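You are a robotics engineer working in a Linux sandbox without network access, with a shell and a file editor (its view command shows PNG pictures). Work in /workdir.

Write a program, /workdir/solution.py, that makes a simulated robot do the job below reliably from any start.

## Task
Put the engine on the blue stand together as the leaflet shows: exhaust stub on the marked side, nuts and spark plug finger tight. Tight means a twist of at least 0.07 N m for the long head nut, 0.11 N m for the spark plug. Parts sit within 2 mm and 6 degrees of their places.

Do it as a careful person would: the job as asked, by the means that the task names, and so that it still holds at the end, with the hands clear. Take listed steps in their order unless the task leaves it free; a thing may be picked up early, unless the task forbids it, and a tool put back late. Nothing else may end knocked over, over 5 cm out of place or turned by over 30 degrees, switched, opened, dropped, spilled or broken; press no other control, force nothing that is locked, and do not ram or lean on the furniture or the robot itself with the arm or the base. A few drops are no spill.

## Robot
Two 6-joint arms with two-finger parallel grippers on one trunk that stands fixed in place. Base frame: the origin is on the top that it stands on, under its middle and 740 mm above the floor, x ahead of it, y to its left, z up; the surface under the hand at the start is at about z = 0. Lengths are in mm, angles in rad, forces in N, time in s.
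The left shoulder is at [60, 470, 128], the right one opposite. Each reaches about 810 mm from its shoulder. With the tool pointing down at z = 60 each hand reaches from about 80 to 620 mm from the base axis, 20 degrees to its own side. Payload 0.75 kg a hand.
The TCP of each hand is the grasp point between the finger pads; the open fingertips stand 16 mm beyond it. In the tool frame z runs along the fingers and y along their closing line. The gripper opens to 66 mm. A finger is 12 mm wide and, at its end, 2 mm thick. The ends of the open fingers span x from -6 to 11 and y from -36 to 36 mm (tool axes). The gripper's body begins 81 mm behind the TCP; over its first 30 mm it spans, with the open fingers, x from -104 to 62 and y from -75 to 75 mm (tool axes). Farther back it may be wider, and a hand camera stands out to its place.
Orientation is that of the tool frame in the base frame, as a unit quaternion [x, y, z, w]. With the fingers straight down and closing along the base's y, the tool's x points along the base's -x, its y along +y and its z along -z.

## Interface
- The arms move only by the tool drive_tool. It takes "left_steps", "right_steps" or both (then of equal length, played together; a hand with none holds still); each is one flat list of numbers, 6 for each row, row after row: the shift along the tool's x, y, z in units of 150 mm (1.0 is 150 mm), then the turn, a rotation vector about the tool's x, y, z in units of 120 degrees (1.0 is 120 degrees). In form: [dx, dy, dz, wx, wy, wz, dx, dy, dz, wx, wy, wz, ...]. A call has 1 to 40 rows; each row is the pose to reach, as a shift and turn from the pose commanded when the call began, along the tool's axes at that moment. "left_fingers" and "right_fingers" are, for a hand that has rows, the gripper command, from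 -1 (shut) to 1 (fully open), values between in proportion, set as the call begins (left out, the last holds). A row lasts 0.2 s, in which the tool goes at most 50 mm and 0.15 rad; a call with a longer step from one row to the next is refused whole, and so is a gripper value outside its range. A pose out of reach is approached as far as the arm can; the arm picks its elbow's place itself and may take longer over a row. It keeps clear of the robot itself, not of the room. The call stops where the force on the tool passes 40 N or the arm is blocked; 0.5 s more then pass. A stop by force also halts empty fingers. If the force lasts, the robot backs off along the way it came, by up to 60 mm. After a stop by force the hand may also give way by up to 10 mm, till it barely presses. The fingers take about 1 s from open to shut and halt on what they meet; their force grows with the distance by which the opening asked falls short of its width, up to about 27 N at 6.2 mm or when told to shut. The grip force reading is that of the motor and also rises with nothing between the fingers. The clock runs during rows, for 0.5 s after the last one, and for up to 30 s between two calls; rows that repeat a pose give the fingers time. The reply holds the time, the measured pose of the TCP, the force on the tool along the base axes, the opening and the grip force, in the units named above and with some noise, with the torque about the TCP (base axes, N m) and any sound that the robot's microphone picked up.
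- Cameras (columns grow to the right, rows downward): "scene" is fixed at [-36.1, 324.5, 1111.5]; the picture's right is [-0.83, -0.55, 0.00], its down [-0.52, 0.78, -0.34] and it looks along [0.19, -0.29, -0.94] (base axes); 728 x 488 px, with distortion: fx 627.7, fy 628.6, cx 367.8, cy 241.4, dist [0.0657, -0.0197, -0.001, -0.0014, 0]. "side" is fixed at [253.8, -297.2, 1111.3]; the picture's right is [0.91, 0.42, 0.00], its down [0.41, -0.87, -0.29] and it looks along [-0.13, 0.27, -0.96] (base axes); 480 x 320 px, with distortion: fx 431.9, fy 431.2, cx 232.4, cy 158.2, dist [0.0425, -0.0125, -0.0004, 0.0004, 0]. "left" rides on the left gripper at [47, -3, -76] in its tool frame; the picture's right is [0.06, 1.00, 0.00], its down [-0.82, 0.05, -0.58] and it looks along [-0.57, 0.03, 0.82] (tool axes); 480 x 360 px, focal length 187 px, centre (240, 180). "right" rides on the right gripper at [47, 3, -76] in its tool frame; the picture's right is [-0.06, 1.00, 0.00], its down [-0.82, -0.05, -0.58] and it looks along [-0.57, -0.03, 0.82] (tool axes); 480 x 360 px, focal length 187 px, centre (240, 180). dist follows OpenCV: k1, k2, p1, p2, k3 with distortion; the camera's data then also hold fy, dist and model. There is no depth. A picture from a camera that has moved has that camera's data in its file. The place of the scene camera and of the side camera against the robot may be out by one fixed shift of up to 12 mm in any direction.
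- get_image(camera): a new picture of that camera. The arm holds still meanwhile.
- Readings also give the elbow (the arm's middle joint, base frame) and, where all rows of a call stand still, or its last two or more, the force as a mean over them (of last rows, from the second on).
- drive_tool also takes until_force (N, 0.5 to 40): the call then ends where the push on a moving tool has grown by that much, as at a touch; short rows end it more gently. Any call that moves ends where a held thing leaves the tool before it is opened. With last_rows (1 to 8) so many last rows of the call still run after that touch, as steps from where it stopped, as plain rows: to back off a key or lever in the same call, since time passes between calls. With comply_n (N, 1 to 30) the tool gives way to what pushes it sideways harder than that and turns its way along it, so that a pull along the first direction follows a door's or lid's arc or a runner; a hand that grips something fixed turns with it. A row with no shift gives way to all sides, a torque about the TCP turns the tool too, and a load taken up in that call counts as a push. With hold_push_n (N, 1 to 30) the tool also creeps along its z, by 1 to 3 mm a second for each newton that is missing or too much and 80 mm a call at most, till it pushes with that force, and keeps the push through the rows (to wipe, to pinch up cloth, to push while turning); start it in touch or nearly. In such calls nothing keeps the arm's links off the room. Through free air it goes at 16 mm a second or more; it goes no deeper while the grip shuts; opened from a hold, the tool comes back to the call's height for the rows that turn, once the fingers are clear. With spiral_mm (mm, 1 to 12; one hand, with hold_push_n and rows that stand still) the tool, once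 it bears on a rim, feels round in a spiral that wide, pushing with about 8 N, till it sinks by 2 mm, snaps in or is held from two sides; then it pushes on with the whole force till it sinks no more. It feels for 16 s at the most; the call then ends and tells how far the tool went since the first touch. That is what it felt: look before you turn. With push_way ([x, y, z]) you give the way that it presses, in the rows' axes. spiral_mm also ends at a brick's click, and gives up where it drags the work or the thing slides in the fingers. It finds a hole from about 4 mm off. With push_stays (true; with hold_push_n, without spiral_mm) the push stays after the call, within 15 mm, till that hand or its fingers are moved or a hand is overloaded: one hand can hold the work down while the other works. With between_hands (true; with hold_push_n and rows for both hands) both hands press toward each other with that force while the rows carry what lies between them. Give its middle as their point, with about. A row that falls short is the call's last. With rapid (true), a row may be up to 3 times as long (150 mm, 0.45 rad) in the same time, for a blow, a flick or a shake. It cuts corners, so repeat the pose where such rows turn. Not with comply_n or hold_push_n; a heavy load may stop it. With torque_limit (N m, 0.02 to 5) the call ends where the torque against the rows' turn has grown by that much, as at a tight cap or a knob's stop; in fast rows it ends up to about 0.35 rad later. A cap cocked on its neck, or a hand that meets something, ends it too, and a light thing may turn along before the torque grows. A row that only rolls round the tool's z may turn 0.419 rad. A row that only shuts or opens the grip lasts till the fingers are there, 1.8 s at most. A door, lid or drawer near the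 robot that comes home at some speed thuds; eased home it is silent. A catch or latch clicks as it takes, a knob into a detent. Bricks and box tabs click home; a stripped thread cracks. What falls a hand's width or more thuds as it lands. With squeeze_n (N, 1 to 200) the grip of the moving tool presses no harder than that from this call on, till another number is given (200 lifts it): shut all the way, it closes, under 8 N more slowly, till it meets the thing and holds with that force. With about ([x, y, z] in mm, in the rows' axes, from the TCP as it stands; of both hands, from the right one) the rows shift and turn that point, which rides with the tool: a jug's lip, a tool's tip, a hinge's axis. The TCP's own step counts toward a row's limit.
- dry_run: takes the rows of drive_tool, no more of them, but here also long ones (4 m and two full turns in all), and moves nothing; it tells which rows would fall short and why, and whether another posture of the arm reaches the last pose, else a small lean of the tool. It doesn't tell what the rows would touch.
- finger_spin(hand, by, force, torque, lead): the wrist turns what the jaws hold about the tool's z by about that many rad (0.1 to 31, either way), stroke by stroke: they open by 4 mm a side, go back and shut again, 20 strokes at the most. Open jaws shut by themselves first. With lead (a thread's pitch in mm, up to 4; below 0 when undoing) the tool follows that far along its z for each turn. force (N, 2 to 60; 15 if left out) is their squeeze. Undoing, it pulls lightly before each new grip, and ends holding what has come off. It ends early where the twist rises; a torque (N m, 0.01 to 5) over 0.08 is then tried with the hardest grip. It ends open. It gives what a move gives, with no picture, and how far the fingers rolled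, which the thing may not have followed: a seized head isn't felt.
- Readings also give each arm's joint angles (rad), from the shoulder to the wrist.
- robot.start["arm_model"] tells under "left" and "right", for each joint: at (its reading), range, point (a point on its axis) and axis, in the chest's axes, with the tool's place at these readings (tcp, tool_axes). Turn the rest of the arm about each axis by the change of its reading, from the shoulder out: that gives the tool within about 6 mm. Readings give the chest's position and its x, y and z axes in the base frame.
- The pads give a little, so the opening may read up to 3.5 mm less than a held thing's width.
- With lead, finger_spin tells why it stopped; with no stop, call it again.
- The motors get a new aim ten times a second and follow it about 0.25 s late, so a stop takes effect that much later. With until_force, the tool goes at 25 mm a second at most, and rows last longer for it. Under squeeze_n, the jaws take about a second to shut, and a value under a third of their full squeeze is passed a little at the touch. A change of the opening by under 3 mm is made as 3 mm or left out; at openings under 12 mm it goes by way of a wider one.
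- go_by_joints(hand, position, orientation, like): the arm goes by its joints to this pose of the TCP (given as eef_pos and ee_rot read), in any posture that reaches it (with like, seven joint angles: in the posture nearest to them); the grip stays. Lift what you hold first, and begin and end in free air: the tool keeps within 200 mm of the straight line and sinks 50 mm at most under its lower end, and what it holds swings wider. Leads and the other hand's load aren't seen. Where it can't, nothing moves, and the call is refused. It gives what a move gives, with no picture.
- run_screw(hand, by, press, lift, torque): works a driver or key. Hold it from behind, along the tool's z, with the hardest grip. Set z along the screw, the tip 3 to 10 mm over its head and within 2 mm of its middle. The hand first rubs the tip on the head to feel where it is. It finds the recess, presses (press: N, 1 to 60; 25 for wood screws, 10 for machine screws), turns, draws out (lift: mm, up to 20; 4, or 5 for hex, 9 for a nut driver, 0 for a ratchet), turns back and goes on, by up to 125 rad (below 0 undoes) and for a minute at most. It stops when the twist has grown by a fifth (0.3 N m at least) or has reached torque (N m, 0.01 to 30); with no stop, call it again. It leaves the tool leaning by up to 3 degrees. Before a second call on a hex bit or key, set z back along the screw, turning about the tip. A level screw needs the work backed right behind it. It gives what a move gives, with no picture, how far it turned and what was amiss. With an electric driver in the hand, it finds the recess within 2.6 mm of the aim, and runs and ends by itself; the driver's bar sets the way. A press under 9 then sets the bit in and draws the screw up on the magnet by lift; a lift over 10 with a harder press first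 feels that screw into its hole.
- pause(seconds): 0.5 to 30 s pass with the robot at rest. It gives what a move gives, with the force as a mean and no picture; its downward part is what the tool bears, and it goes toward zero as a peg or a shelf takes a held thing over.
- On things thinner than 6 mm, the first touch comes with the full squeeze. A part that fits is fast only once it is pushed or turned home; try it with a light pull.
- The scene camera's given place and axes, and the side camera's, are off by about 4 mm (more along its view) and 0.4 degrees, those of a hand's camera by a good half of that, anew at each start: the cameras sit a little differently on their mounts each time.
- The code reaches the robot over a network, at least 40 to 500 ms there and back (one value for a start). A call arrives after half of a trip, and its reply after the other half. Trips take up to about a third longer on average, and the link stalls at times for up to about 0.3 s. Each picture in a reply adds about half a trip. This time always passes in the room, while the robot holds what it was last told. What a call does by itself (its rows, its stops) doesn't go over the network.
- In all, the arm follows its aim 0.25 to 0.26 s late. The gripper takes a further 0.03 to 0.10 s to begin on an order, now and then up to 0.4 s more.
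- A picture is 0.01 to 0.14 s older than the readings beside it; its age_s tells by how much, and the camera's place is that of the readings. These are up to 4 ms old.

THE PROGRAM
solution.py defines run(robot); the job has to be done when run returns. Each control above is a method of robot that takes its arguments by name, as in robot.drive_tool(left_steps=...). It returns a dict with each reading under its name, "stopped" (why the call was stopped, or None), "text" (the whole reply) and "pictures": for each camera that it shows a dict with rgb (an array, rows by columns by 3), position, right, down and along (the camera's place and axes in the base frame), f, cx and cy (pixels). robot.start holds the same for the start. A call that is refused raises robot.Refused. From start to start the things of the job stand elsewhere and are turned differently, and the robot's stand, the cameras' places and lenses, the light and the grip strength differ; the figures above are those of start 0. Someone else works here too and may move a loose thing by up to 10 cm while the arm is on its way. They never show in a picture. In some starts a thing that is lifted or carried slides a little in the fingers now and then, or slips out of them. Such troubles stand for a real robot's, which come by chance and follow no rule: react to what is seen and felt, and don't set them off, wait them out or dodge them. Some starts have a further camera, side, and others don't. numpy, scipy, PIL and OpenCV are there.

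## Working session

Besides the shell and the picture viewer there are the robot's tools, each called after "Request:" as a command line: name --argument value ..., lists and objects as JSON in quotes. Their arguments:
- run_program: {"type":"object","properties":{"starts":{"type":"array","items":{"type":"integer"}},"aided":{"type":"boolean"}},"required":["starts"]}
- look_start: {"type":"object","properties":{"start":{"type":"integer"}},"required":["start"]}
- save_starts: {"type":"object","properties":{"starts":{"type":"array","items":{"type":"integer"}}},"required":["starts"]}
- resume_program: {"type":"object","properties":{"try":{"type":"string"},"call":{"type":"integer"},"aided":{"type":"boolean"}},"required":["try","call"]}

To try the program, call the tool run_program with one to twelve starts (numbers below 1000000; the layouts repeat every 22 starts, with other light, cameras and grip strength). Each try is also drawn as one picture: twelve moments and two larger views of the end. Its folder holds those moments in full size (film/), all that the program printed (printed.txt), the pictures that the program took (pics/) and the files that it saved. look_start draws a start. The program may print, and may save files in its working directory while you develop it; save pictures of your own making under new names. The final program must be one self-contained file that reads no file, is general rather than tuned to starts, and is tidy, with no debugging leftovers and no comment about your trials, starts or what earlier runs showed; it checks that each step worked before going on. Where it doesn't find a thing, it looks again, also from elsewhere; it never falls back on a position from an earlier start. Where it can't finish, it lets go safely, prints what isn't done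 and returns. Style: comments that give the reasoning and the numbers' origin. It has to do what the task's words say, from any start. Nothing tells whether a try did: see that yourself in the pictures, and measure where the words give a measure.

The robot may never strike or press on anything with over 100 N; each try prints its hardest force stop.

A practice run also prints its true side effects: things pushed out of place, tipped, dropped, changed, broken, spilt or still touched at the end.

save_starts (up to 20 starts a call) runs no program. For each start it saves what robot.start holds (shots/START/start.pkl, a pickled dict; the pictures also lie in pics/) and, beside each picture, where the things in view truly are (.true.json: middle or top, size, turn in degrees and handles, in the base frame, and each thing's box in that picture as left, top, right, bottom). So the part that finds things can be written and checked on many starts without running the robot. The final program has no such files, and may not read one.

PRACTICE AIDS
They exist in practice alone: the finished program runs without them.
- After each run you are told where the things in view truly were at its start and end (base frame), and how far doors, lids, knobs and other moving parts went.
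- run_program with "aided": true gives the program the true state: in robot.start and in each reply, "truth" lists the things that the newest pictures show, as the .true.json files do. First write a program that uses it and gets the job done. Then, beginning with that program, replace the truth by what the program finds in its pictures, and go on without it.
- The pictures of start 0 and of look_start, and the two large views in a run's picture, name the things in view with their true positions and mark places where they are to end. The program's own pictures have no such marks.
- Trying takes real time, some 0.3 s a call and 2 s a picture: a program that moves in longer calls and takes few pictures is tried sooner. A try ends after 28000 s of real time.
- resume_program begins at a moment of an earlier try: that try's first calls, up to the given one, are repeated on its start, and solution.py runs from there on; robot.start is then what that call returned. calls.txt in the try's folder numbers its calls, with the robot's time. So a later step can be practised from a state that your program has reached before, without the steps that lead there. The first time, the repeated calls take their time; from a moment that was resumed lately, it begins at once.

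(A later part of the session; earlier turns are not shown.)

Request:
run_program --starts '[200,202,205,209,212,214,201,204,206,210,221,222]' --aided true

```text
start 200: the program ran to its end; ended at 404 s after 127 calls; force stops 0; side effects: none; picture: runs/039_start200/film.png
truly, at the start (base frame, mm): base gasket middle [44.0, 230.0, 22.0], turned -85.0 degrees; cylinder middle [194.0, 194.0, 39.0], turned -65.0 degrees; head gasket middle [52.0, 127.0, 22.0], turned -85.0 degrees; cylinder head middle [226.0, 323.0, 11.0], turned -124.0 degrees; head washer middle [134.0, -185.0, 22.0], turned -114.0 degrees; head washer middle [114.0, -231.0, 22.0], turned -114.0 degrees; long head nut middle [199.0, -159.0, 22.0], turned -114.0 degrees; long head nut middle [179.0, -205.0, 22.0], turned -114.0 degrees; long head nut middle [159.0, -251.0, 22.0], turned -114.0 degrees; long head nut middle [139.0, -296.0, 22.0], turned -114.0 degrees; spark plug middle [54.0, -243.0, 52.0], turned -114.0 degrees; engine leaflet middle [439.0, 254.0, 133.0], turned -91.0 degrees
truly, at the end (base frame, mm): dowel sleeve middle [88.0, -165.0, 20.0], turned -114.0 degrees; base gasket middle [44.0, 230.0, 22.0], turned -85.0 degrees; cylinder middle [195.0, 20.0, 147.0], turned -90.0 degrees; head gasket middle [52.0, 127.0, 22.0], turned -85.0 degrees; cylinder head middle [224.0, 324.0, 11.0], turned -124.0 degrees; head washer middle [154.0, -139.0, 22.0], turned -114.0 degrees; head washer middle [134.0, -185.0, 22.0], turned -114.0 degrees; head washer middle [114.0, -231.0, 22.0], turned -114.0 degrees; long head nut middle [199.0, -159.0, 22.0], turned -114.0 degrees; long head nut middle [179.0, -205.0, 22.0], turned -114.0 degrees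; long head nut middle [159.0, -251.0, 22.0], turned -114.0 degrees; long head nut middle [139.0, -296.0, 22.0], turned -114.0 degrees; spark plug middle [54.0, -243.0, 52.0], turned -114.0 degrees; engine leaflet middle [484.0, 253.0, 133.0], turned -95.0 degrees
#36 Could not put on a cylinder: the cylinder is not where it was.
#127 The engine is together.
#127 calls 127 robot s 403.9 real s 1287 cpu 252 rss 331

start 202: the program ran to its end; ended at 485 s after 143 calls; force stops 0; side effects: none; picture: runs/039_start202/film.png
truly, at the start (base frame, mm): base gasket middle [69.0, 314.0, 22.0], turned -96.0 degrees; cylinder middle [201.0, 227.0, 39.0], turned -68.0 degrees; head gasket middle [59.0, 211.0, 22.0], turned -96.0 degrees; cylinder head middle [239.0, 383.0, 11.0], turned -115.0 degrees; head washer middle [44.0, -163.0, 22.0], turned -68.0 degrees; head washer middle [63.0, -210.0, 22.0], turned -68.0 degrees; head washer middle [81.0, -256.0, 22.0], turned -68.0 degrees; head washer middle [100.0, -303.0, 22.0], turned -68.0 degrees; long head nut middle [91.0, -145.0, 22.0], turned -68.0 degrees; long head nut middle [109.0, -192.0, 22.0], turned -68.0 degrees; long head nut middle [128.0, -238.0, 22.0], turned -68.0 degrees; long head nut middle [146.0, -285.0, 22.0], turned -68.0 degrees; spark plug middle [48.0, -307.0, 52.0], turned -68.0 degrees; engine leaflet middle [467.0, 301.0, 133.0], turned -103.0 degrees; gasket rest middle [64.0, 262.0, 11.0], turned -96.0 degrees
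truly, at the end (base frame, mm): dowel sleeve middle [-2.0, -182.0, 20.0], turned -68.0 degrees; base gasket middle [69.0, 314.0, 22.0], turned -96.0 degrees; cylinder middle [195.0, 20.0, 147.0], turned -90.0 degrees; head gasket middle [59.0, 211.0, 22.0], turned -96.0 degrees; cylinder head middle [238.0, 385.0, 11.0], turned -115.0 degrees; head washer middle [44.0, -163.0, 22.0], turned -68.0 degrees; head washer middle [63.0, -210.0, 22.0], turned -68.0 degrees; head washer middle [81.0, -256.0, 22.0], turned -68.0 degrees; head washer middle [100.0, -303.0, 22.0], turned -68.0 degrees; long head nut middle [91.0, -145.0, 22.0], turned -68.0 degrees; long head nut middle [109.0, -192.0, 22.0], turned -68.0 degrees; long head nut middle [128.0, -238.0, 22.0], turned -68.0 degrees; long head nut middle [146.0, -285.0, 22.0], turned -68.0 degrees; spark plug middle [48.0, -307.0, 52.0], turned -68.0 degrees; engine leaflet middle [467.0, 301.0, 133.0], turned -103.0 degrees; gasket rest middle [64.0, 262.0, 11.0], turned -96.0 degrees
#34 Could not put on a cylinder: the cylinder is not where it was.
#143 The engine is together.
#143 calls 143 robot s 485.3 real s 1469 cpu 306 rss 325

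start 205: the program ran to its end; ended at 465 s after 142 calls; force stops 0; side effects: none; picture: runs/039_start205/film.png
truly, at the start (base frame, mm): dowel sleeve middle [71.0, -165.0, 20.0], turned -84.0 degrees; dowel sleeve middle [76.0, -215.0, 20.0], turned -84.0 degrees; base gasket middle [85.0, 249.0, 22.0], turned -89.0 degrees; cylinder middle [229.0, 220.0, 39.0], turned -58.0 degrees; head gasket middle [86.0, 145.0, 22.0], turned -89.0 degrees; cylinder head middle [244.0, 354.0, 11.0], turned -82.0 degrees; head washer middle [120.0, -160.0, 22.0], turned -84.0 degrees; head washer middle [125.0, -210.0, 22.0], turned -84.0 degrees; head washer middle [130.0, -260.0, 22.0], turned -84.0 degrees; head washer middle [135.0, -309.0, 22.0], turned -84.0 degrees; long head nut middle [170.0, -155.0, 22.0], turned -84.0 degrees; long head nut middle [175.0, -205.0, 22.0], turned -84.0 degrees; long head nut middle [180.0, -255.0, 22.0], turned -84.0 degrees; long head nut middle [185.0, -304.0, 22.0], turned -84.0 degrees; spark plug middle [84.0, -299.0, 52.0], turned -84.0 degrees; engine leaflet middle [437.0, 243.0, 133.0], turned -86.0 degrees
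truly, at the end (base frame, mm): dowel sleeve middle [71.0, -165.0, 20.0], turned -84.0 degrees; dowel sleeve middle [76.0, -215.0, 20.0], turned -84.0 degrees; base gasket middle [85.0, 249.0, 22.0], turned -89.0 degrees; cylinder middle [195.0, 20.0, 147.0], turned -90.0 degrees; head gasket middle [86.0, 145.0, 22.0], turned -89.0 degrees; cylinder head middle [244.0, 354.0, 11.0], turned -82.0 degrees; head washer middle [120.0, -160.0, 22.0], turned -84.0 degrees; head washer middle [125.0, -210.0, 22.0], turned -84.0 degrees; head washer middle [130.0, -260.0, 22.0], turned -84.0 degrees; head washer middle [135.0, -309.0, 22.0], turned -84.0 degrees; long head nut middle [170.0, -155.0, 22.0], turned -84.0 degrees; long head nut middle [175.0, -205.0, 22.0], turned -84.0 degrees; long head nut middle [180.0, -255.0, 22.0], turned -84.0 degrees; long head nut middle [185.0, -304.0, 22.0], turned -84.0 degrees; spark plug middle [84.0, -299.0, 52.0], turned -84.0 degrees; engine parts board middle [133.0, -234.0, 14.0], turned -84.0 degrees
#35 Could not put on a cylinder: the cylinder is not where it was.
#142 The engine is together.
#142 calls 142 robot s 465.4 real s 1483 cpu 300 rss 281

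start 209: the program ran to its end; ended at 494 s after 156 calls; force stops 0; side effects: none; picture: runs/039_start209/film.png
truly, at the start (base frame, mm): dowel sleeve middle [138.0, -102.0, 20.0], turned -107.0 degrees; dowel sleeve middle [123.0, -149.0, 20.0], turned -107.0 degrees; base gasket middle [99.0, 290.0, 22.0], turned -112.0 degrees; cylinder middle [276.0, 260.0, 39.0], turned -88.0 degrees; head gasket middle [61.0, 194.0, 22.0], turned -112.0 degrees; cylinder head middle [221.0, 404.0, 11.0], turned -88.0 degrees; head washer middle [185.0, -117.0, 22.0], turned -107.0 degrees; head washer middle [170.0, -164.0, 22.0], turned -107.0 degrees; head washer middle [155.0, -212.0, 22.0], turned -107.0 degrees; head washer middle [140.0, -260.0, 22.0], turned -107.0 degrees; long head nut middle [233.0, -132.0, 22.0], turned -107.0 degrees; long head nut middle [218.0, -179.0, 22.0], turned -107.0 degrees; long head nut middle [203.0, -227.0, 22.0], turned -107.0 degrees; long head nut middle [188.0, -275.0, 22.0], turned -107.0 degrees; spark plug middle [97.0, -230.0, 52.0], turned -107.0 degrees; engine leaflet middle [478.0, 299.0, 133.0], turned -94.0 degrees
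truly, at the end (base frame, mm): dowel sleeve middle [138.0, -102.0, 20.0], turned -107.0 degrees; dowel sleeve middle [123.0, -149.0, 20.0], turned -107.0 degrees; base gasket middle [99.0, 290.0, 22.0], turned -112.0 degrees; cylinder middle [195.0, 20.0, 147.0], turned -91.0 degrees; head gasket middle [61.0, 194.0, 22.0], turned -112.0 degrees; cylinder head middle [221.0, 404.0, 11.0], turned -88.0 degrees; head washer middle [185.0, -117.0, 22.0], turned -107.0 degrees; head washer middle [170.0, -164.0, 22.0], turned -107.0 degrees; head washer middle [155.0, -212.0, 22.0], turned -107.0 degrees; head washer middle [140.0, -260.0, 22.0], turned -107.0 degrees; long head nut middle [233.0, -132.0, 22.0], turned -107.0 degrees; long head nut middle [218.0, -179.0, 22.0], turned -107.0 degrees; long head nut middle [203.0, -227.0, 22.0], turned -107.0 degrees; long head nut middle [188.0, -275.0, 22.0], turned -107.0 degrees; spark plug middle [97.0, -230.0, 52.0], turned -107.0 degrees; engine leaflet middle [502.0, 300.0, 133.0], turned -93.0 degrees
#40 Could not put on a cylinder: the cylinder is not where it was.
#156 The engine is together.
#156 calls 156 robot s 494.3 real s 1516 cpu 312 rss 280

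start 212: the program ran to its end; ended at 608 s after 192 calls; force stops 0; side effects: none; picture: runs/039_start212/film.png
truly, at the start (base frame, mm): dowel sleeve middle [136.0, -136.0, 20.0], turned -124.0 degrees; dowel sleeve middle [108.0, -178.0, 20.0], turned -124.0 degrees; base gasket middle [67.0, 250.0, 22.0], turned -110.0 degrees; cylinder middle [204.0, 133.0, 39.0], turned -114.0 degrees; head gasket middle [31.0, 152.0, 22.0], turned -110.0 degrees; cylinder head middle [188.0, 256.0, 11.0], turned -89.0 degrees; head washer middle [178.0, -164.0, 22.0], turned -124.0 degrees; head washer middle [150.0, -206.0, 22.0], turned -124.0 degrees; head washer middle [122.0, -247.0, 22.0], turned -124.0 degrees; head washer middle [94.0, -289.0, 22.0], turned -124.0 degrees; long head nut middle [219.0, -192.0, 22.0], turned -124.0 degrees; long head nut middle [191.0, -233.0, 22.0], turned -124.0 degrees; long head nut middle [163.0, -275.0, 22.0], turned -124.0 degrees; long head nut middle [136.0, -316.0, 22.0], turned -124.0 degrees; spark plug middle [61.0, -248.0, 52.0], turned -124.0 degrees; engine parts board middle [140.0, -229.0, 14.0], turned -124.0 degrees
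truly, at the end (base frame, mm): dowel sleeve middle [136.0, -136.0, 20.0], turned -124.0 degrees; dowel sleeve middle [108.0, -178.0, 20.0], turned -124.0 degrees; base gasket middle [67.0, 250.0, 22.0], turned -110.0 degrees; cylinder middle [195.0, -30.0, 147.0], turned -90.0 degrees; head gasket middle [31.0, 152.0, 22.0], turned -110.0 degrees; cylinder head middle [187.0, 258.0, 11.0], turned -89.0 degrees; head washer middle [178.0, -164.0, 22.0], turned -124.0 degrees; head washer middle [150.0, -206.0, 22.0], turned -124.0 degrees; head washer middle [122.0, -247.0, 22.0], turned -124.0 degrees; head washer middle [94.0, -289.0, 22.0], turned -124.0 degrees; long head nut middle [219.0, -192.0, 22.0], turned -124.0 degrees; long head nut middle [191.0, -233.0, 22.0], turned -124.0 degrees; long head nut middle [163.0, -275.0, 22.0], turned -124.0 degrees; long head nut middle [136.0, -316.0, 22.0], turned -124.0 degrees; spark plug middle [61.0, -248.0, 52.0], turned -124.0 degrees; engine parts board middle [140.0, -229.0, 14.0], turned -124.0 degrees
#62 Could not put on a cylinder: the cylinder is not where it was.
#130 Could not put on a cylinder: the cylinder is not where it was.
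#192 The engine is together.
#192 calls 192 robot s 608.2 real s 1633 cpu 335 rss 302

start 214: the program ran to its end; ended at 201 s after 68 calls; force stops 0; side effects: none; picture: runs/039_start214/film.png
truly, at the start (base frame, mm): dowel sleeve middle [169.0, -213.0, 20.0], turned -77.0 degrees; dowel sleeve middle [181.0, -262.0, 20.0], turned -77.0 degrees; base gasket middle [48.0, 248.0, 22.0], turned -85.0 degrees; cylinder middle [188.0, 129.0, 39.0], turned -57.0 degrees; head gasket middle [57.0, 144.0, 22.0], turned -85.0 degrees; cylinder head middle [247.0, 282.0, 11.0], turned -99.0 degrees; head washer middle [218.0, -202.0, 22.0], turned -77.0 degrees; head washer middle [229.0, -250.0, 22.0], turned -77.0 degrees; head washer middle [241.0, -299.0, 22.0], turned -77.0 degrees; head washer middle [252.0, -348.0, 22.0], turned -77.0 degrees; long head nut middle [267.0, -190.0, 22.0], turned -77.0 degrees; long head nut middle [278.0, -239.0, 22.0], turned -77.0 degrees; long head nut middle [289.0, -288.0, 22.0], turned -77.0 degrees; long head nut middle [301.0, -336.0, 22.0], turned -77.0 degrees; spark plug middle [200.0, -345.0, 52.0], turned -77.0 degrees; engine parts board middle [240.0, -274.0, 14.0], turned -77.0 degrees
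truly, at the end (base frame, mm): dowel sleeve middle [169.0, -213.0, 20.0], turned -77.0 degrees; dowel sleeve middle [181.0, -262.0, 20.0], turned -77.0 degrees; base gasket middle [48.0, 248.0, 22.0], turned -85.0 degrees; cylinder middle [30.0, 80.0, 48.0], turned -110.0 degrees; head gasket middle [48.0, 168.0, 21.0], turned -77.0 degrees; cylinder head middle [247.0, 282.0, 11.0], turned -99.0 degrees; head washer middle [218.0, -202.0, 22.0], turned -77.0 degrees; head washer middle [229.0, -250.0, 22.0], turned -77.0 degrees; head washer middle [241.0, -299.0, 22.0], turned -77.0 degrees; head washer middle [252.0, -348.0, 22.0], turned -77.0 degrees; long head nut middle [267.0, -190.0, 22.0], turned -77.0 degrees; long head nut middle [278.0, -239.0, 22.0], turned -77.0 degrees; long head nut middle [289.0, -288.0, 22.0], turned -77.0 degrees; long head nut middle [301.0, -336.0, 22.0], turned -77.0 degrees; spark plug middle [200.0, -345.0, 52.0], turned -77.0 degrees; engine parts board middle [240.0, -274.0, 14.0], turned -77.0 degrees
#35 Could not put on a cylinder: the cylinder is not where it was.
#51 Could not put on a cylinder: no hand reaches both the cylinder and its place.
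#54 Could not put on a cylinder: no hand reaches both the cylinder and its place.
#57 Could not put on a cylinder: no hand reaches both the cylinder and its place.
#60 Could not put on a cylinder: no hand reaches both the cylinder and its place.
#63 Could not put on a cylinder: no hand reaches both the cylinder and its place.
#68 Not done: put on a cylinder; tighten a nut; tighten a nut; tighten a nut; tighten a nut; tighten a plug.
#68 calls 68 robot s 200.9 real s 669 cpu 116 rss 304

start 201: the program ran to its end; ended at 2154 s after 1101 calls; force stops 0; side effects: none; picture: runs/039_start201/film.png
truly, at the start (base frame, mm): base gasket middle [53.0, 213.0, 22.0], turned -93.0 degrees; cylinder middle [189.0, 221.0, 39.0], turned -91.0 degrees; head gasket middle [47.0, 110.0, 22.0], turned -93.0 degrees; cylinder head middle [179.0, 323.0, 11.0], turned -109.0 degrees; head washer middle [125.0, -238.0, 22.0], turned -53.0 degrees; long head nut middle [135.0, -168.0, 22.0], turned -53.0 degrees; long head nut middle [165.0, -208.0, 22.0], turned -53.0 degrees; long head nut middle [195.0, -248.0, 22.0], turned -53.0 degrees; long head nut middle [224.0, -288.0, 22.0], turned -53.0 degrees; spark plug middle [135.0, -336.0, 52.0], turned -53.0 degrees; engine leaflet middle [424.0, 320.0, 133.0], turned -73.0 degrees; engine parts board middle [144.0, -255.0, 14.0], turned -53.0 degrees
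truly, at the end (base frame, mm): cylinder middle [195.0, 20.0, 148.0], turned -90.0 degrees; cylinder head middle [200.0, 21.0, 199.0], turned 90.0 degrees; head washer middle [176.0, 44.0, 211.0], turned -158.0 degrees; head washer middle [176.0, -4.0, 211.0], turned 50.0 degrees; head washer middle [224.0, -4.0, 211.0], turned 175.0 degrees; long head nut middle [224.0, 44.0, 219.0], turned -36.0 degrees; long head nut middle [176.0, -4.0, 221.0], turned -165.0 degrees; long head nut middle [176.0, 44.0, 221.0], turned 171.0 degrees; long head nut middle [224.0, -4.0, 221.0], turned 166.0 degrees; spark plug middle [200.0, 21.0, 234.0], turned -72.0 degrees; engine leaflet middle [424.0, 320.0, 133.0], turned -73.0 degrees; engine parts board middle [141.0, -257.0, 14.0], turned -54.0 degrees
#211 Could not put on a washer: the washer is not where it was.
#240 Could not put on a washer: the washer is not where it was.
#416 Could not find the washer: the washer is not where it was.
#431 Could not put on a washer: the washer is not where it was.
#993 Could not put on a plug: the plug is not where it was.
#1101 The engine is together.
#1101 calls 1101 robot s 2153.7 real s 3751 cpu 346 rss 343

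start 204: the program ran to its end; ended at 2269 s after 1235 calls; force stops 0; side effects: none; picture: runs/039_start204/film.png
truly, at the start (base frame, mm): dowel sleeve middle [224.0, -121.0, 20.0], turned -119.0 degrees; dowel sleeve middle [200.0, -165.0, 20.0], turned -119.0 degrees; base gasket middle [47.0, 291.0, 22.0], turned -97.0 degrees; cylinder middle [221.0, 212.0, 39.0], turned -60.0 degrees; head gasket middle [35.0, 188.0, 22.0], turned -97.0 degrees; cylinder head middle [250.0, 377.0, 11.0], turned -110.0 degrees; head washer middle [268.0, -145.0, 22.0], turned -119.0 degrees; head washer middle [244.0, -189.0, 22.0], turned -119.0 degrees; head washer middle [220.0, -233.0, 22.0], turned -119.0 degrees; head washer middle [196.0, -277.0, 22.0], turned -119.0 degrees; long head nut middle [312.0, -169.0, 22.0], turned -119.0 degrees; long head nut middle [288.0, -213.0, 22.0], turned -119.0 degrees; long head nut middle [264.0, -257.0, 22.0], turned -119.0 degrees; long head nut middle [240.0, -301.0, 22.0], turned -119.0 degrees; spark plug middle [159.0, -240.0, 52.0], turned -119.0 degrees; engine parts board middle [236.0, -213.0, 14.0], turned -119.0 degrees
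truly, at the end (base frame, mm): cylinder middle [195.0, 20.0, 148.0], turned -90.0 degrees; cylinder head middle [199.0, 20.0, 199.0], turned -90.0 degrees; head washer middle [270.0, -144.0, 18.0], turned -110.0 degrees; head washer middle [176.0, -4.0, 211.0], turned 22.0 degrees; head washer middle [176.0, 44.0, 211.0], turned 80.0 degrees; head washer middle [224.0, -4.0, 211.0], turned 67.0 degrees; long head nut middle [224.0, 44.0, 219.0], turned -137.0 degrees; long head nut middle [176.0, 44.0, 221.0], turned 53.0 degrees; long head nut middle [224.0, -4.0, 221.0], turned -5.0 degrees; long head nut middle [176.0, -4.0, 221.0], turned 56.0 degrees; spark plug middle [199.0, 20.0, 234.0], turned 107.0 degrees; engine parts board middle [231.0, -218.0, 14.0], turned -118.0 degrees; engine leaflet middle [481.0, 248.0, 133.0], turned -80.0 degrees
#201 Could not put on a head: the head is not where it was.
#232 Could not put on a head: the head is not where it was.
#290 Could not put on a washer: the washer is not where it was.
#441 Could not find the washer: the washer is not where it was.
#457 Could not put on a washer: the washer is not where it was.
#965 Could not tighten a nut: the nut is not where it was.
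#1111 Could not put on a plug: the plug is not where it was.
#1235 The engine is together.
#1235 calls 1235 robot s 2268.7 real s 4115 cpu 534 rss 300

start 206: the program ran to its end; ended at 1255 s after 581 calls; force stops 0; side effects: none; picture: runs/039_start206/film.png
truly, at the start (base frame, mm): dowel sleeve middle [254.0, -213.0, 20.0], turned -126.0 degrees; dowel sleeve middle [224.0, -253.0, 20.0], turned -126.0 degrees; base gasket middle [30.0, 290.0, 22.0], turned -86.0 degrees; cylinder middle [241.0, 224.0, 39.0], turned -93.0 degrees; head gasket middle [38.0, 186.0, 22.0], turned -86.0 degrees; cylinder head middle [196.0, 375.0, 11.0], turned -122.0 degrees; head washer middle [294.0, -243.0, 22.0], turned -126.0 degrees; head washer middle [265.0, -283.0, 22.0], turned -126.0 degrees; head washer middle [235.0, -323.0, 22.0], turned -126.0 degrees; head washer middle [206.0, -363.0, 22.0], turned -126.0 degrees; long head nut middle [335.0, -272.0, 22.0], turned -126.0 degrees; long head nut middle [305.0, -312.0, 22.0], turned -126.0 degrees; long head nut middle [275.0, -353.0, 22.0], turned -126.0 degrees; long head nut middle [246.0, -393.0, 22.0], turned -126.0 degrees; spark plug middle [174.0, -322.0, 52.0], turned -126.0 degrees; engine parts board middle [254.0, -306.0, 14.0], turned -126.0 degrees
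truly, at the end (base frame, mm): cylinder middle [195.0, 20.0, 148.0], turned -90.0 degrees; cylinder head middle [199.0, 21.0, 199.0], turned -90.0 degrees; head washer middle [224.0, 44.0, 211.0], turned 157.0 degrees; head washer middle [176.0, -4.0, 211.0], turned -109.0 degrees; head washer middle [224.0, -4.0, 211.0], turned 158.0 degrees; long head nut middle [224.0, 44.0, 227.0], turned -45.0 degrees; long head nut middle [176.0, -4.0, 227.0], turned -136.0 degrees; long head nut middle [176.0, 44.0, 227.0], turned -151.0 degrees; long head nut middle [224.0, -4.0, 227.0], turned -180.0 degrees; spark plug middle [199.0, 21.0, 240.0], turned -15.0 degrees; engine parts board middle [248.0, -309.0, 14.0], turned -127.0 degrees; engine leaflet middle [457.0, 274.0, 133.0], turned -92.0 degrees
#242 Could not put on a washer: the washer is not where it was.
#296 Could not put on a washer: the washer is not where it was.
#399 Could not put on a nut: the nut is not where it was.
#540 Could not put on a plug: the plug is not where it was.
#581 The engine is together.
#581 calls 581 robot s 1254.8 real s 2473 cpu 295 rss 302

start 210: the program ran to its end; ended at 1108 s after 572 calls; force stops 0; side effects: none; picture: runs/039_start210/film.png
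truly, at the start (base frame, mm): dowel sleeve middle [103.0, -118.0, 20.0], turned -74.0 degrees; dowel sleeve middle [116.0, -166.0, 20.0], turned -74.0 degrees; base gasket middle [15.0, 292.0, 22.0], turned -92.0 degrees; cylinder middle [256.0, 237.0, 39.0], turned -85.0 degrees; head gasket middle [12.0, 188.0, 22.0], turned -92.0 degrees; cylinder head middle [246.0, 357.0, 11.0], turned -68.0 degrees; head washer middle [151.0, -104.0, 22.0], turned -74.0 degrees; head washer middle [165.0, -152.0, 22.0], turned -74.0 degrees; head washer middle [178.0, -200.0, 22.0], turned -74.0 degrees; head washer middle [192.0, -248.0, 22.0], turned -74.0 degrees; long head nut middle [199.0, -91.0, 22.0], turned -74.0 degrees; long head nut middle [213.0, -139.0, 22.0], turned -74.0 degrees; long head nut middle [226.0, -187.0, 22.0], turned -74.0 degrees; long head nut middle [240.0, -235.0, 22.0], turned -74.0 degrees; spark plug middle [140.0, -248.0, 52.0], turned -74.0 degrees; engine parts board middle [176.0, -175.0, 14.0], turned -74.0 degrees
truly, at the end (base frame, mm): cylinder middle [195.0, 20.0, 148.0], turned -90.0 degrees; cylinder head middle [201.0, 20.0, 199.0], turned -90.0 degrees; head washer middle [223.0, -4.0, 211.0], turned -152.0 degrees; head washer middle [224.0, 44.0, 211.0], turned 112.0 degrees; head washer middle [176.0, -4.0, 211.0], turned 116.0 degrees; head washer middle [176.0, 45.0, 211.0], turned 173.0 degrees; long head nut middle [224.0, -4.0, 227.0], turned -120.0 degrees; long head nut middle [176.0, 44.0, 227.0], turned -165.0 degrees; long head nut middle [176.0, -4.0, 227.0], turned 150.0 degrees; long head nut middle [224.0, 44.0, 227.0], turned 120.0 degrees; spark plug middle [199.0, -3.0, 246.0], turned 156.0 degrees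; engine parts board middle [173.0, -180.0, 14.0], turned -74.0 degrees; engine leaflet middle [478.0, 212.0, 133.0], turned -88.0 degrees
#214 Could not put on a washer: the washer is not where it was.
#270 Could not put on a washer: the washer is not where it was.
#559 Could not put on a plug: the plug is not where it was.
#572 The engine is together.
#572 calls 572 robot s 1108.3 real s 2314 cpu 309 rss 279

start 221: the program ran to its end; ended at 1510 s after 726 calls; force stops 0; side effects: none; picture: runs/039_start221/film.png
truly, at the start (base frame, mm): dowel sleeve middle [-5.0, -169.0, 20.0], turned -71.0 degrees; dowel sleeve middle [12.0, -216.0, 20.0], turned -71.0 degrees; base gasket middle [76.0, 259.0, 22.0], turned -107.0 degrees; cylinder middle [208.0, 195.0, 39.0], turned -75.0 degrees; head gasket middle [45.0, 160.0, 22.0], turned -107.0 degrees; cylinder head middle [242.0, 375.0, 11.0], turned -90.0 degrees; head washer middle [42.0, -152.0, 22.0], turned -71.0 degrees; head washer middle [59.0, -199.0, 22.0], turned -71.0 degrees; head washer middle [75.0, -246.0, 22.0], turned -71.0 degrees; head washer middle [92.0, -294.0, 22.0], turned -71.0 degrees; long head nut middle [90.0, -136.0, 22.0], turned -71.0 degrees; long head nut middle [106.0, -183.0, 22.0], turned -71.0 degrees; long head nut middle [123.0, -230.0, 22.0], turned -71.0 degrees; long head nut middle [139.0, -277.0, 22.0], turned -71.0 degrees; spark plug middle [40.0, -296.0, 52.0], turned -71.0 degrees; engine leaflet middle [462.0, 282.0, 133.0], turned -105.0 degrees
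truly, at the end (base frame, mm): cylinder middle [195.0, 20.0, 148.0], turned -90.0 degrees; cylinder head middle [200.0, 21.0, 199.0], turned -90.0 degrees; head washer middle [224.0, -4.0, 211.0], turned -163.0 degrees; head washer middle [176.0, 44.0, 211.0], turned -118.0 degrees; head washer middle [176.0, -4.0, 211.0], turned -158.0 degrees; long head nut middle [176.0, 44.0, 227.0], turned -91.0 degrees; long head nut middle [235.0, 17.0, 216.0], turned -176.0 degrees; long head nut middle [176.0, -4.0, 227.0], turned -150.0 degrees; long head nut middle [224.0, -4.0, 227.0], turned 173.0 degrees; spark plug middle [200.0, 21.0, 240.0], turned 116.0 degrees; engine leaflet middle [462.0, 282.0, 133.0], turned -105.0 degrees; engine parts board middle [71.0, -224.0, 14.0], turned -71.0 degrees
#178 Could not put on a head: the head is not where it was.
#239 Could not put on a washer: the washer is not where it was.
#364 Could not put on a nut: the nut is not where it was.
#413 Could not find the nut: the nut is not where it was.
#503 Could not put on a plug: the plug is not where it was.
#594 Could not put on a plug: the plug is not where it was.
#683 Could not put on a plug: the plug is not where it was.
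#726 The engine is together.
#726 calls 726 robot s 1509.5 real s 3440 cpu 387 rss 328

start 222: the program ran to its end; ended at 1565 s after 764 calls; force stops 0; side effects: none; picture: runs/039_start222/film.png
truly, at the start (base frame, mm): dowel sleeve middle [108.0, -119.0, 20.0], turned -114.0 degrees; dowel sleeve middle [88.0, -165.0, 20.0], turned -114.0 degrees; base gasket middle [44.0, 230.0, 22.0], turned -85.0 degrees; cylinder middle [194.0, 194.0, 39.0], turned -65.0 degrees; head gasket middle [52.0, 127.0, 22.0], turned -85.0 degrees; cylinder head middle [226.0, 323.0, 11.0], turned -124.0 degrees; head washer middle [154.0, -139.0, 22.0], turned -114.0 degrees; head washer middle [134.0, -185.0, 22.0], turned -114.0 degrees; head washer middle [114.0, -231.0, 22.0], turned -114.0 degrees; head washer middle [94.0, -276.0, 22.0], turned -114.0 degrees; long head nut middle [199.0, -159.0, 22.0], turned -114.0 degrees; long head nut middle [179.0, -205.0, 22.0], turned -114.0 degrees; long head nut middle [159.0, -251.0, 22.0], turned -114.0 degrees; long head nut middle [139.0, -296.0, 22.0], turned -114.0 degrees; spark plug middle [54.0, -243.0, 52.0], turned -114.0 degrees; engine leaflet middle [439.0, 254.0, 133.0], turned -91.0 degrees
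truly, at the end (base frame, mm): cylinder middle [195.0, 20.0, 148.0], turned -90.0 degrees; cylinder head middle [200.0, 20.0, 199.0], turned -90.0 degrees; head washer middle [224.0, 44.0, 211.0], turned 157.0 degrees; head washer middle [217.0, -196.0, 13.0], turned -98.0 degrees; head washer middle [176.0, 44.0, 211.0], turned 128.0 degrees; head washer middle [224.0, -4.0, 211.0], turned 110.0 degrees; long head nut middle [224.0, 44.0, 227.0], turned 164.0 degrees; long head nut middle [176.0, -4.0, 227.0], turned -30.0 degrees; long head nut middle [224.0, -4.0, 227.0], turned 60.0 degrees; long head nut middle [176.0, 44.0, 227.0], turned 134.0 degrees; spark plug middle [200.0, 20.0, 240.0], turned -136.0 degrees; engine leaflet middle [439.0, 254.0, 133.0], turned -91.0 degrees; engine parts board middle [123.0, -216.0, 14.0], turned -114.0 degrees
#212 Could not put on a washer: the washer is not where it was.
#236 Could not put on a washer: the washer is not where it was.
#263 Could not put on a washer: the washer is not where it was.
#349 Could not put on a washer: the washer is not where it was.
#446 Could not find the washer: the washer is not where it was.
#514 Could not put on a nut: the nut is not where it was.
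#658 Could not put on a plug: the plug is not where it was.
#703 Could not put on a plug: the fingers did not get round the plug.
#764 The engine is together.
#764 calls 764 robot s 1564.5 real s 2981 cpu 366 rss 373
```

```bash
cd /workdir
for s in 201 204 222; do echo == $s; grep -n -E "Could not|reckon|inspected|chaos|found|taken washer" runs/039_start$s/log.txt | sed 's/np.float64//g' | cut -c1-185 | awk '/chaos drop washer/{on=1} /chaos drop (nut|plug)/{on=0} on' | head -48; done
```

```text
== 201
392:== chaos drop washer 3 ('washer', 0.2) [ 167.29 -210.81  136.78]
396:Could not put on a washer: the washer is not where it was.
424:   reckon agreed 0.88 edges 0.96
427:== inspected washer 3 True [ 162.71 -222.01   12.47] lean 0 truth ([159.0, -225.0, 13.0], 'tilt', 180, 'yaw', 43.0, 'z', [12.0, 14.0], 'back', 0) call 226
428:== found washer 3 bench [ 162.71 -222.01   12.47] lean 0 truth ([159.0, -225.0, 13.0], 'tilt', 180, 'yaw', 43.0, 'z', [12.0, 14.0], 'back', 0) call 226
442:== taken washer 3 pinch 12.2 [ 162.93 -223.5    12.45] lean 0 truth ([160.0, -226.0, 13.0], 'tilt', 180, 'yaw', 42.0, 'z', [12.0, 14.0], 'back', 0) call 236
450:Could not put on a washer: the washer is not where it was.
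509:== inspected washer 3 False [105.74 177.     0.  ] ([278.0, -5.0, 83.0], 'tilt', 0, 'yaw', 108.0, 'z', [82.0, 84.0], 'back', 9) call 265
521:== inspected washer 3 False [ 22.89 -54.66   0.  ] None call 272
533:== inspected washer 3 False [445.12  89.72   0.  ] ([278.0, -5.0, 83.0], 'tilt', 0, 'yaw', 108.0, 'z', [82.0, 84.0], 'back', 0) call 279
545:== inspected washer 3 False [54.28 43.75  0.  ] ([278.0, -5.0, 83.0], 'tilt', 0, 'yaw', 108.0, 'z', [82.0, 84.0], 'back', 6) call 287
556:== inspected washer 3 False [178.83 -76.81   0.  ] ([94.0, -198.0, 22.0], 'tilt', 0, 'yaw', -53.0, 'z', [21.0, 23.0], 'back', 0) call 292
581:== inspected washer 3 False [ 30.13 119.05  12.13] ([278.0, -5.0, 83.0], 'tilt', 0, 'yaw', 108.0, 'z', [82.0, 84.0], 'back', 0) call 303
612:   reckon agreed 0.64 edges 0.37
614:== inspected washer 3 False [ 132.82 -233.86   15.74] ([154.0, -278.0, 22.0], 'tilt', 0, 'yaw', -53.0, 'z', [21.0, 23.0], 'back', 0) call 321
625:== inspected washer 3 False [ 203.65 -194.01    0.  ] ([94.0, -198.0, 22.0], 'tilt', 0, 'yaw', -53.0, 'z', [21.0, 23.0], 'back', 0) call 325
643:   reckon agreed 0.75 edges 0.33
645:== inspected washer 3 False [  57.65 -225.75   11.19] ([94.0, -198.0, 22.0], 'tilt', 0, 'yaw', -53.0, 'z', [21.0, 23.0], 'back', 0) call 335
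672:   reckon agreed 0.89 edges 0.47
674:== inspected washer 3 False [105.16 249.44   1.66] None call 351
693:== inspected washer 3 False [ 83.2  129.87  17.47] None call 361
715:   reckon agreed 0.76 edges 0.30
717:== inspected washer 3 False [ 90.71 201.18  20.41] None call 372
739:   reckon agreed 0.80 edges 0.47
741:== inspected washer 3 False [ 36.91 233.76  15.09] None call 385
757:== inspected washer 3 False [  98.75 -190.32   13.31] ([94.0, -198.0, 22.0], 'tilt', 0, 'yaw', -53.0, 'z', [21.0, 23.0], 'back', 0) call 397
768:== inspected washer 3 False [ 186.58 -311.57   14.29] ([184.0, -318.0, 22.0], 'tilt', 0, 'yaw', -53.0, 'z', [21.0, 23.0], 'back', 0) call 401
795:== not found washer 3 ([94.0, -198.0, 22.0], 'tilt', 0, 'yaw', -53.0, 'z', [21.0, 23.0], 'back', 0) call 416
796:Could not find the washer: the washer is not where it was.
805:== chaos gives up washer 3 call 417
821:== taken washer 4 pinch 13.1 [ 157.19 -276.03   21.79] lean 0 truth ([154.0, -277.0, 22.0], 'tilt', 1, 'yaw', -62.0, 'z', [21.0, 23.0], 'back', 0) call 426
828:== chaos drop washer 4 ('washer', 0.5) [ 276.09 -247.88  185.96]
832:Could not put on a washer: the washer is not where it was.
856:   reckon agreed 0.86 edges 0.90
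859:== inspected washer 4 True [ 360.49 -396.11    0.96] lean 0 truth ([356.0, -394.0, 1.0], 'tilt', 0, 'yaw', 132.0, 'z', [0.0, 2.0], 'back', 0) call 446
860:== found washer 4 bench [ 360.49 -396.11    0.96] lean 0 truth ([356.0, -394.0, 1.0], 'tilt', 0, 'yaw', 132.0, 'z', [0.0, 2.0], 'back', 0) call 446
874:== taken washer 4 pinch 12.3 [ 359.74 -397.26    1.04] lean 0 truth ([356.0, -395.0, 1.0], 'tilt', 0, 'yaw', 133.0, 'z', [0.0, 2.0], 'back', 0) call 456
925:== taken washer 2 pinch 13.1 [  97.34 -194.55   21.47] lean 1 truth ([94.0, -197.0, 22.0], 'tilt', 0, 'yaw', -76.0, 'z', [21.0, 23.0], 'back', 0) call 481
976:== taken washer 5 pinch 12.6 [ 187.39 -317.14   22.09] lean 1 truth ([183.0, -318.0, 23.0], 'tilt', 0, 'yaw', -65.0, 'z', [22.0, 24.0], 'back', 0) call 504
== 204
526:== chaos drop washer 2 ('washer', 0.35) [ 267.12 -143.24  189.23]
530:Could not put on a washer: the washer is not where it was.
558:   reckon agreed 0.90 edges 0.48
560:== inspected washer 2 False [ 268.26 -142.62   11.26] ([270.0, -141.0, 18.0], 'tilt', 51, 'yaw', -118.0, 'z', [11.0, 25.0], 'back', 0) call 306
575:   reckon agreed 0.90 edges 0.32
577:== inspected washer 2 False [ 13.08 188.37  12.53] ([270.0, -141.0, 18.0], 'tilt', 51, 'yaw', -118.0, 'z', [11.0, 25.0], 'back', 0) call 315
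599:   reckon agreed 0.92 edges 0.56
601:== inspected washer 2 False [ 25.71 291.27  12.27] ([270.0, -141.0, 18.0], 'tilt', 51, 'yaw', -118.0, 'z', [11.0, 25.0], 'back', 0) call 328
614:== inspected washer 2 False [ 343.83 -185.65    0.  ] ([270.0, -141.0, 18.0], 'tilt', 51, 'yaw', -118.0, 'z', [11.0, 25.0], 'back', 0) call 333
637:   reckon agreed 0.59 edges 0.00
639:== inspected washer 2 False [ 94.53 312.83   0.  ] ([270.0, -141.0, 18.0], 'tilt', 51, 'yaw', -118.0, 'z', [11.0, 25.0], 'back', 0) call 347
655:== inspected washer 2 False [ 322.51 -217.86    0.  ] ([241.0, -191.0, 22.0], 'tilt', 0, 'yaw', -118.0, 'z', [21.0, 23.0], 'back', 0) call 355
666:== inspected washer 2 False [ 291.94 -275.57    0.  ] ([217.0, -235.0, 22.0], 'tilt', 0, 'yaw', -118.0, 'z', [21.0, 23.0], 'back', 0) call 359
688:   reckon agreed 0.75 edges 0.33
690:== inspected washer 2 False [ 302.16 -254.13    0.  ] ([217.0, -235.0, 22.0], 'tilt', 0, 'yaw', -118.0, 'z', [21.0, 23.0], 'back', 0) call 369
706:== inspected washer 2 False [223.79 -94.84  11.27] ([270.0, -141.0, 18.0], 'tilt', 51, 'yaw', -118.0, 'z', [11.0, 25.0], 'back', 0) call 378
717:== inspected washer 2 False [ 253.39 -110.84   10.9 ] ([270.0, -141.0, 18.0], 'tilt', 51, 'yaw', -118.0, 'z', [11.0, 25.0], 'back', 0) call 382
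749:== inspected washer 2 False [ 72.7  145.13   0.  ] ([270.0, -141.0, 18.0], 'tilt', 51, 'yaw', -118.0, 'z', [11.0, 25.0], 'back', 0) call 398
767:== inspected washer 2 False [ 48.77 160.33  12.67] ([270.0, -141.0, 18.0], 'tilt', 51, 'yaw', -118.0, 'z', [11.0, 25.0], 'back', 0) call 410
784:== inspected washer 2 False [ 277.14 -305.29    0.  ] ([194.0, -280.0, 22.0], 'tilt', 0, 'yaw', -118.0, 'z', [21.0, 23.0], 'back', 0) call 419
839:== not found washer 2 ([270.0, -141.0, 18.0], 'tilt', 51, 'yaw', -118.0, 'z', [11.0, 25.0], 'back', 0) call 441
840:Could not find the washer: the washer is not where it was.
849:== chaos gives up washer 2 call 442
865:== taken washer 3 pinch 12.5 [ 236.77 -191.73   21.17] lean 0 truth ([240.0, -191.0, 22.0], 'tilt', 0, 'yaw', -124.0, 'z', [21.0, 23.0], 'back', 0) call 451
872:== chaos drop washer 3 ('washer', 0.8) [237.29 -63.8  220.51]
876:Could not put on a washer: the washer is not where it was.
900:   reckon agreed 0.88 edges 0.85
903:== inspected washer 3 True [237.91 -73.17   0.95] lean 0 truth ([240.0, -73.0, 1.0], 'tilt', 0, 'yaw', -36.0, 'z', [0.0, 2.0], 'back', 0) call 473
904:== found washer 3 bench [237.91 -73.17   0.95] lean 0 truth ([240.0, -73.0, 1.0], 'tilt', 0, 'yaw', -36.0, 'z', [0.0, 2.0], 'back', 0) call 473
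918:== taken washer 3 pinch 12.5 [237.56 -73.     1.12] lean 0 truth ([239.0, -73.0, 1.0], 'tilt', 0, 'yaw', -27.0, 'z', [0.0, 2.0], 'back', 0) call 482
969:== taken washer 4 pinch 12.5 [ 213.37 -235.89   21.72] lean 1 truth ([217.0, -236.0, 22.0], 'tilt', 0, 'yaw', -127.0, 'z', [21.0, 23.0], 'back', 0) call 505
1026:== taken washer 5 pinch 12.5 [ 189.79 -280.38   20.79] lean 0 truth ([194.0, -279.0, 22.0], 'tilt', 0, 'yaw', -124.0, 'z', [21.0, 23.0], 'back', 0) call 533
1790:Could not tighten a nut: the nut is not where it was.
1822:   reckon agreed 0.97 edges 0.57
1825:== inspected nut 8 True [299.24 -74.59   5.18] lean 90 truth ([299.0, -71.0, 6.0], 'tilt', 90, 'yaw', -94.0, 'z', [-3.0, 14.0], 'back', 0) call 982
1826:== found nut 8 bench [299.24 -74.59   5.18] lean 90 truth ([299.0, -71.0, 6.0], 'tilt', 90, 'yaw', -94.0, 'z', [-3.0, 14.0], 'back', 0) call 982
== 222
396:== chaos drop washer 2 ('washer', 0.55) [ 323.93 -121.35  216.81]
400:Could not put on a washer: the washer is not where it was.
424:   reckon agreed 0.86 edges 0.91
427:== inspected washer 2 True [ 323.29 -120.55    0.96] lean 0 truth ([321.0, -121.0, 1.0], 'tilt', 0, 'yaw', -155.0, 'z', [0.0, 2.0], 'back', 0) call 224
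428:== found washer 2 bench [ 323.29 -120.55    0.96] lean 0 truth ([321.0, -121.0, 1.0], 'tilt', 0, 'yaw', -155.0, 'z', [0.0, 2.0], 'back', 0) call 224
450:Could not put on a washer: the washer is not where it was.
477:   reckon agreed 0.88 edges 0.91
480:== inspected washer 2 True [ 321.34 -128.12    1.01] lean 0 truth ([320.0, -128.0, 1.0], 'tilt', 0, 'yaw', -166.0, 'z', [0.0, 2.0], 'back', 0) call 251
481:== found washer 2 bench [ 321.34 -128.12    1.01] lean 0 truth ([320.0, -128.0, 1.0], 'tilt', 0, 'yaw', -166.0, 'z', [0.0, 2.0], 'back', 0) call 251
503:Could not put on a washer: the washer is not where it was.
530:   reckon agreed 0.87 edges 0.91
533:== inspected washer 2 True [ 321.27 -133.67    1.01] lean 0 truth ([320.0, -134.0, 1.0], 'tilt', 0, 'yaw', -168.0, 'z', [0.0, 2.0], 'back', 0) call 278
534:== found washer 2 bench [ 321.27 -133.67    1.01] lean 0 truth ([320.0, -134.0, 1.0], 'tilt', 0, 'yaw', -168.0, 'z', [0.0, 2.0], 'back', 0) call 278
557:== taken washer 2 pinch 12.2 [ 321.66 -133.73    0.97] lean 1 truth ([319.0, -133.0, 1.0], 'tilt', 0, 'yaw', -168.0, 'z', [0.0, 2.0], 'back', 0) call 291
677:== taken washer 3 pinch 12.5 [ 134.16 -183.41   20.72] lean 0 truth ([132.0, -183.0, 22.0], 'tilt', 1, 'yaw', -101.0, 'z', [21.0, 23.0], 'back', 0) call 344
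684:== chaos drop washer 3 ('washer', 0.3) [ 219.4  -183.94  122.75]
687:Could not put on a washer: the washer is not where it was.
708:== inspected washer 3 False [ 237.06 -187.45    0.  ] ([220.0, -189.0, 13.0], 'tilt', 0, 'yaw', -97.0, 'z', [12.0, 14.0], 'back', 0) call 359
719:== inspected washer 3 False [ 150.6  -141.99   14.9 ] ([220.0, -189.0, 13.0], 'tilt', 0, 'yaw', -97.0, 'z', [12.0, 14.0], 'back', 0) call 363
730:== inspected washer 3 False [ 156.97 -332.83    0.81] ([93.0, -276.0, 22.0], 'tilt', 0, 'yaw', -113.0, 'z', [21.0, 23.0], 'back', 0) call 367
742:== inspected washer 3 False [61.69 19.28  0.  ] ([224.0, 44.0, 211.0], 'tilt', 0, 'yaw', 157.0, 'z', [210.0, 212.0], 'back', 0) call 375
753:== inspected washer 3 False [ 78.89 122.29  16.87] ([224.0, 44.0, 211.0], 'tilt', 0, 'yaw', 157.0, 'z', [210.0, 212.0], 'back', 0) call 379
775:   reckon agreed 0.75 edges 0.41
777:== inspected washer 3 False [ 78.89 147.79  17.91] ([224.0, 44.0, 211.0], 'tilt', 0, 'yaw', 157.0, 'z', [210.0, 212.0], 'back', 0) call 391
811:== inspected washer 3 False [ 138.39 -180.57   16.04] ([112.0, -231.0, 22.0], 'tilt', 0, 'yaw', -113.0, 'z', [21.0, 23.0], 'back', 0) call 411
822:== inspected washer 3 False [  68.71 -239.11   16.45] ([112.0, -231.0, 22.0], 'tilt', 0, 'yaw', -113.0, 'z', [21.0, 23.0], 'back', 0) call 416
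833:== inspected washer 3 False [ 109.33 -123.09   10.62] ([112.0, -231.0, 22.0], 'tilt', 0, 'yaw', -113.0, 'z', [21.0, 23.0], 'back', 0) call 420
889:== not found washer 3 ([220.0, -189.0, 13.0], 'tilt', 0, 'yaw', -97.0, 'z', [12.0, 14.0], 'back', 0) call 446
890:Could not find the washer: the washer is not where it was.
899:== chaos gives up washer 3 call 447
915:== taken washer 4 pinch 12.5 [ 115.02 -231.21   20.82] lean 1 truth ([112.0, -231.0, 22.0], 'tilt', 2, 'yaw', -105.0, 'z', [21.0, 23.0], 'back', 0) call 458
972:== taken washer 5 pinch 13.0 [  93.31 -276.85   20.79] lean 1 truth ([91.0, -276.0, 22.0], 'tilt', 1, 'yaw', -131.0, 'z', [21.0, 23.0], 'back', 0) call 485
```

```bash
cd /workdir; n=$(grep -n "chaos drop plug" runs/039_start210/log.txt | cut -d: -f1); sed -n "$n,\$p" runs/039_start210/log.txt | cut -c1-180 | grep -v "^ *File\|^    " | head -50; echo; grep -n -E "Could not|reckon|inspected|chaos|found|confirm" runs/039_start221/log.txt | sed 's/np.float64//g' | cut -c1-185 | awk '/chaos drop nut/{on=1} on' | head -50
```

```text
== chaos drop plug 10 ('plug', 0.9) [196.17  -1.56 272.43]
   #558 t1079 r fingers 28.9 -> 28.9 force 0.1 moved [-0.1  0.1  0.3]
   #559 t1080 r fingers 0.0 -> 0.0 force 23.9 moved [0.  0.2 0.1]
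Could not put on a plug: the plug is not where it was.
== trouble Lost('the plug is not where it was') call 559   File "solution.py", line 2785, in g

   #562 t1081 r fingers 20.0 -> 19.9 force 0.0 moved [-0.3 -0.7  1. ]
== mark find plug 10 call 562 t 1081.4 real 2279 cpu 305 02:56:26
   #563 t1085 r n10 by [30.68  1.64 -9.76] miss [-2.08 -0.64 -0.74] dq [ 0.33 -0.39  0.48 -0.61 -0.18  0.41] F [3.3 4.4 2.4]
   #564 see r crankcase 0.00 moved [0. 0. 0. 0. 0. 0.]
   #564 see r cylinder 0.88 moved [ 0.61 -0.03 -0.31 -0.   -0.09  0.03]
   #564 see r head 0.57 moved [-0.2  -0.07  0.32  0.    0.05 -0.01]
   #564 see r plug 10 0.55 moved [  0.28   0.06 -16.15   2.38   4.16  -0.3 ]
   confirm plug 10 crankcase [np.float64(0.5463501308371258)] [197.26  19.9  187.84]
   #565 t1089 r n12 by [-30.87 -17.91  39.39] miss [ 0.57  0.21 -1.39] dq [-0.26  0.23 -0.12  0.49  0.23 -0.32] F [1.4 3.9 2.5]
   #566 see r crankcase 0.00 moved [0. 0. 0. 0. 0. 0.]
   #566 see r cylinder 0.86 moved [-0.19  0.31  0.11  0.06  0.03  0.03]
   #566 see r head 0.66 moved [ 0.16  0.35 -0.16  0.02 -0.03 -0.05]
   #566 see r plug 10 0.36 moved [0. 0. 0. 0. 0. 0.]
   confirm plug 10 crankcase [np.float64(0.5463501308371258), np.float64(0.3573002281857388)] [197.27  19.91 187.83]
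   #567 t1094 r n15 by [  93.5 -192.8  -20.7] miss [-2.2 -0.3  1.6] dq [ 0.3  -0.4   0.17 -0.1  -0.    0.04] F [2.6 3.1 2.3]
   #569 t1101 l n25 by [ -52.58 -408.28    2.49] miss [1.88 2.98 3.81] dq [-0.42 -0.26 -0.41 -0.01  0.44 -0.21] F [-1.9  3.2 -2.4]
   #570 see l crankcase 0.00 moved [0. 0. 0. 0. 0. 0.]
   #570 see l cylinder 0.88 moved [-0.48  0.09 -0.32  0.01  0.07 -0.01]
   #570 see l head 0.63 moved [ 0.26 -0.51  0.85  0.06 -0.14 -0.14]
   #570 see l plug 10 0.48 moved [-0.48  0.42 -1.44 -0.83 -1.05  0.65]
   confirm plug 10 crankcase [np.float64(0.5463501308371258), np.float64(0.3573002281857388), np.float64(0.48428070047515154)] [196.72  20.35 186.41]
== found plug 10 crankcase [198.74  19.25 223.84] lean 4 truth ([199.0, -3.0, 246.0], 'tilt', 0, 'yaw', 156.0, 'z', [210.0, 283.0], 'back', 0) call 570
   #572 t1108 l n25 by [ 46.3 404.9  -7. ] miss [ 2.9 -0.2  1.2] dq [-0.23  0.38 -0.57  0.36 -0.15 -0.35] F [2.6 0.  0.5]
The engine is together.
calls 572 robot s 1108.3 real s 2314 cpu 309 rss 279

712:== chaos drop nut 7 ('nut', 0.9) [232.98  23.95 241.21]
715:Could not put on a nut: the nut is not where it was.
731:   confirm nut 7 crankcase [(0.0)] [219.67  43.98 217.28]
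737:   confirm nut 7 crankcase [(0.0)] [219.35  -4.02 217.33]
792:   confirm nut 7 crankcase [(0.0)] [171.49  44.28 217.35]
798:   confirm nut 7 crankcase [(0.0)] [171.17  -3.72 217.39]
802:   confirm nut 7 board [(0.0)] [ 100.24 -183.63   11.23]
804:== not found nut 7 ([242.0, 10.0, 216.0], 'tilt', 90, 'yaw', -176.0, 'z', [207.0, 224.0], 'back', 0) call 413
805:Could not find the nut: the nut is not where it was.
814:== chaos gives up nut 7 call 414
990:== chaos drop plug 10 ('plug', 0.7) [ 188.11 -157.88  227.09]
994:Could not put on a plug: the plug is not where it was.
1019:   reckon agreed 0.97 edges 0.49
1022:== inspected plug 10 True [ 223.59 -191.1    11.66] lean 90 truth ([228.0, -190.0, 10.0], 'tilt', 90, 'yaw', -117.0, 'z', [-5.0, 26.0], 'back', 0) call 519
1023:== found plug 10 bench [ 223.59 -191.1    11.66] lean 90 truth ([228.0, -190.0, 10.0], 'tilt', 90, 'yaw', -117.0, 'z', [-5.0, 26.0], 'back', 0) call 519
1192:Could not put on a plug: the plug is not where it was.
1218:   reckon agreed 0.98 edges 0.52
1221:== inspected plug 10 True [ 227.01 -185.51   11.87] lean 90 truth ([231.0, -184.0, 10.0], 'tilt', 90, 'yaw', -116.0, 'z', [-5.0, 26.0], 'back', 0) call 609
1222:== found plug 10 bench [ 227.01 -185.51   11.87] lean 90 truth ([231.0, -184.0, 10.0], 'tilt', 90, 'yaw', -116.0, 'z', [-5.0, 26.0], 'back', 0) call 609
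1392:Could not put on a plug: the plug is not where it was.
1418:   reckon agreed 0.97 edges 0.49
1421:== inspected plug 10 True [ 229.34 -180.     11.75] lean 90 truth ([232.0, -179.0, 10.0], 'tilt', 90, 'yaw', -113.0, 'z', [-5.0, 26.0], 'back', 0) call 699
1422:== found plug 10 bench [ 229.34 -180.     11.75] lean 90 truth ([232.0, -179.0, 10.0], 'tilt', 90, 'yaw', -113.0, 'z', [-5.0, 26.0], 'back', 0) call 699
```

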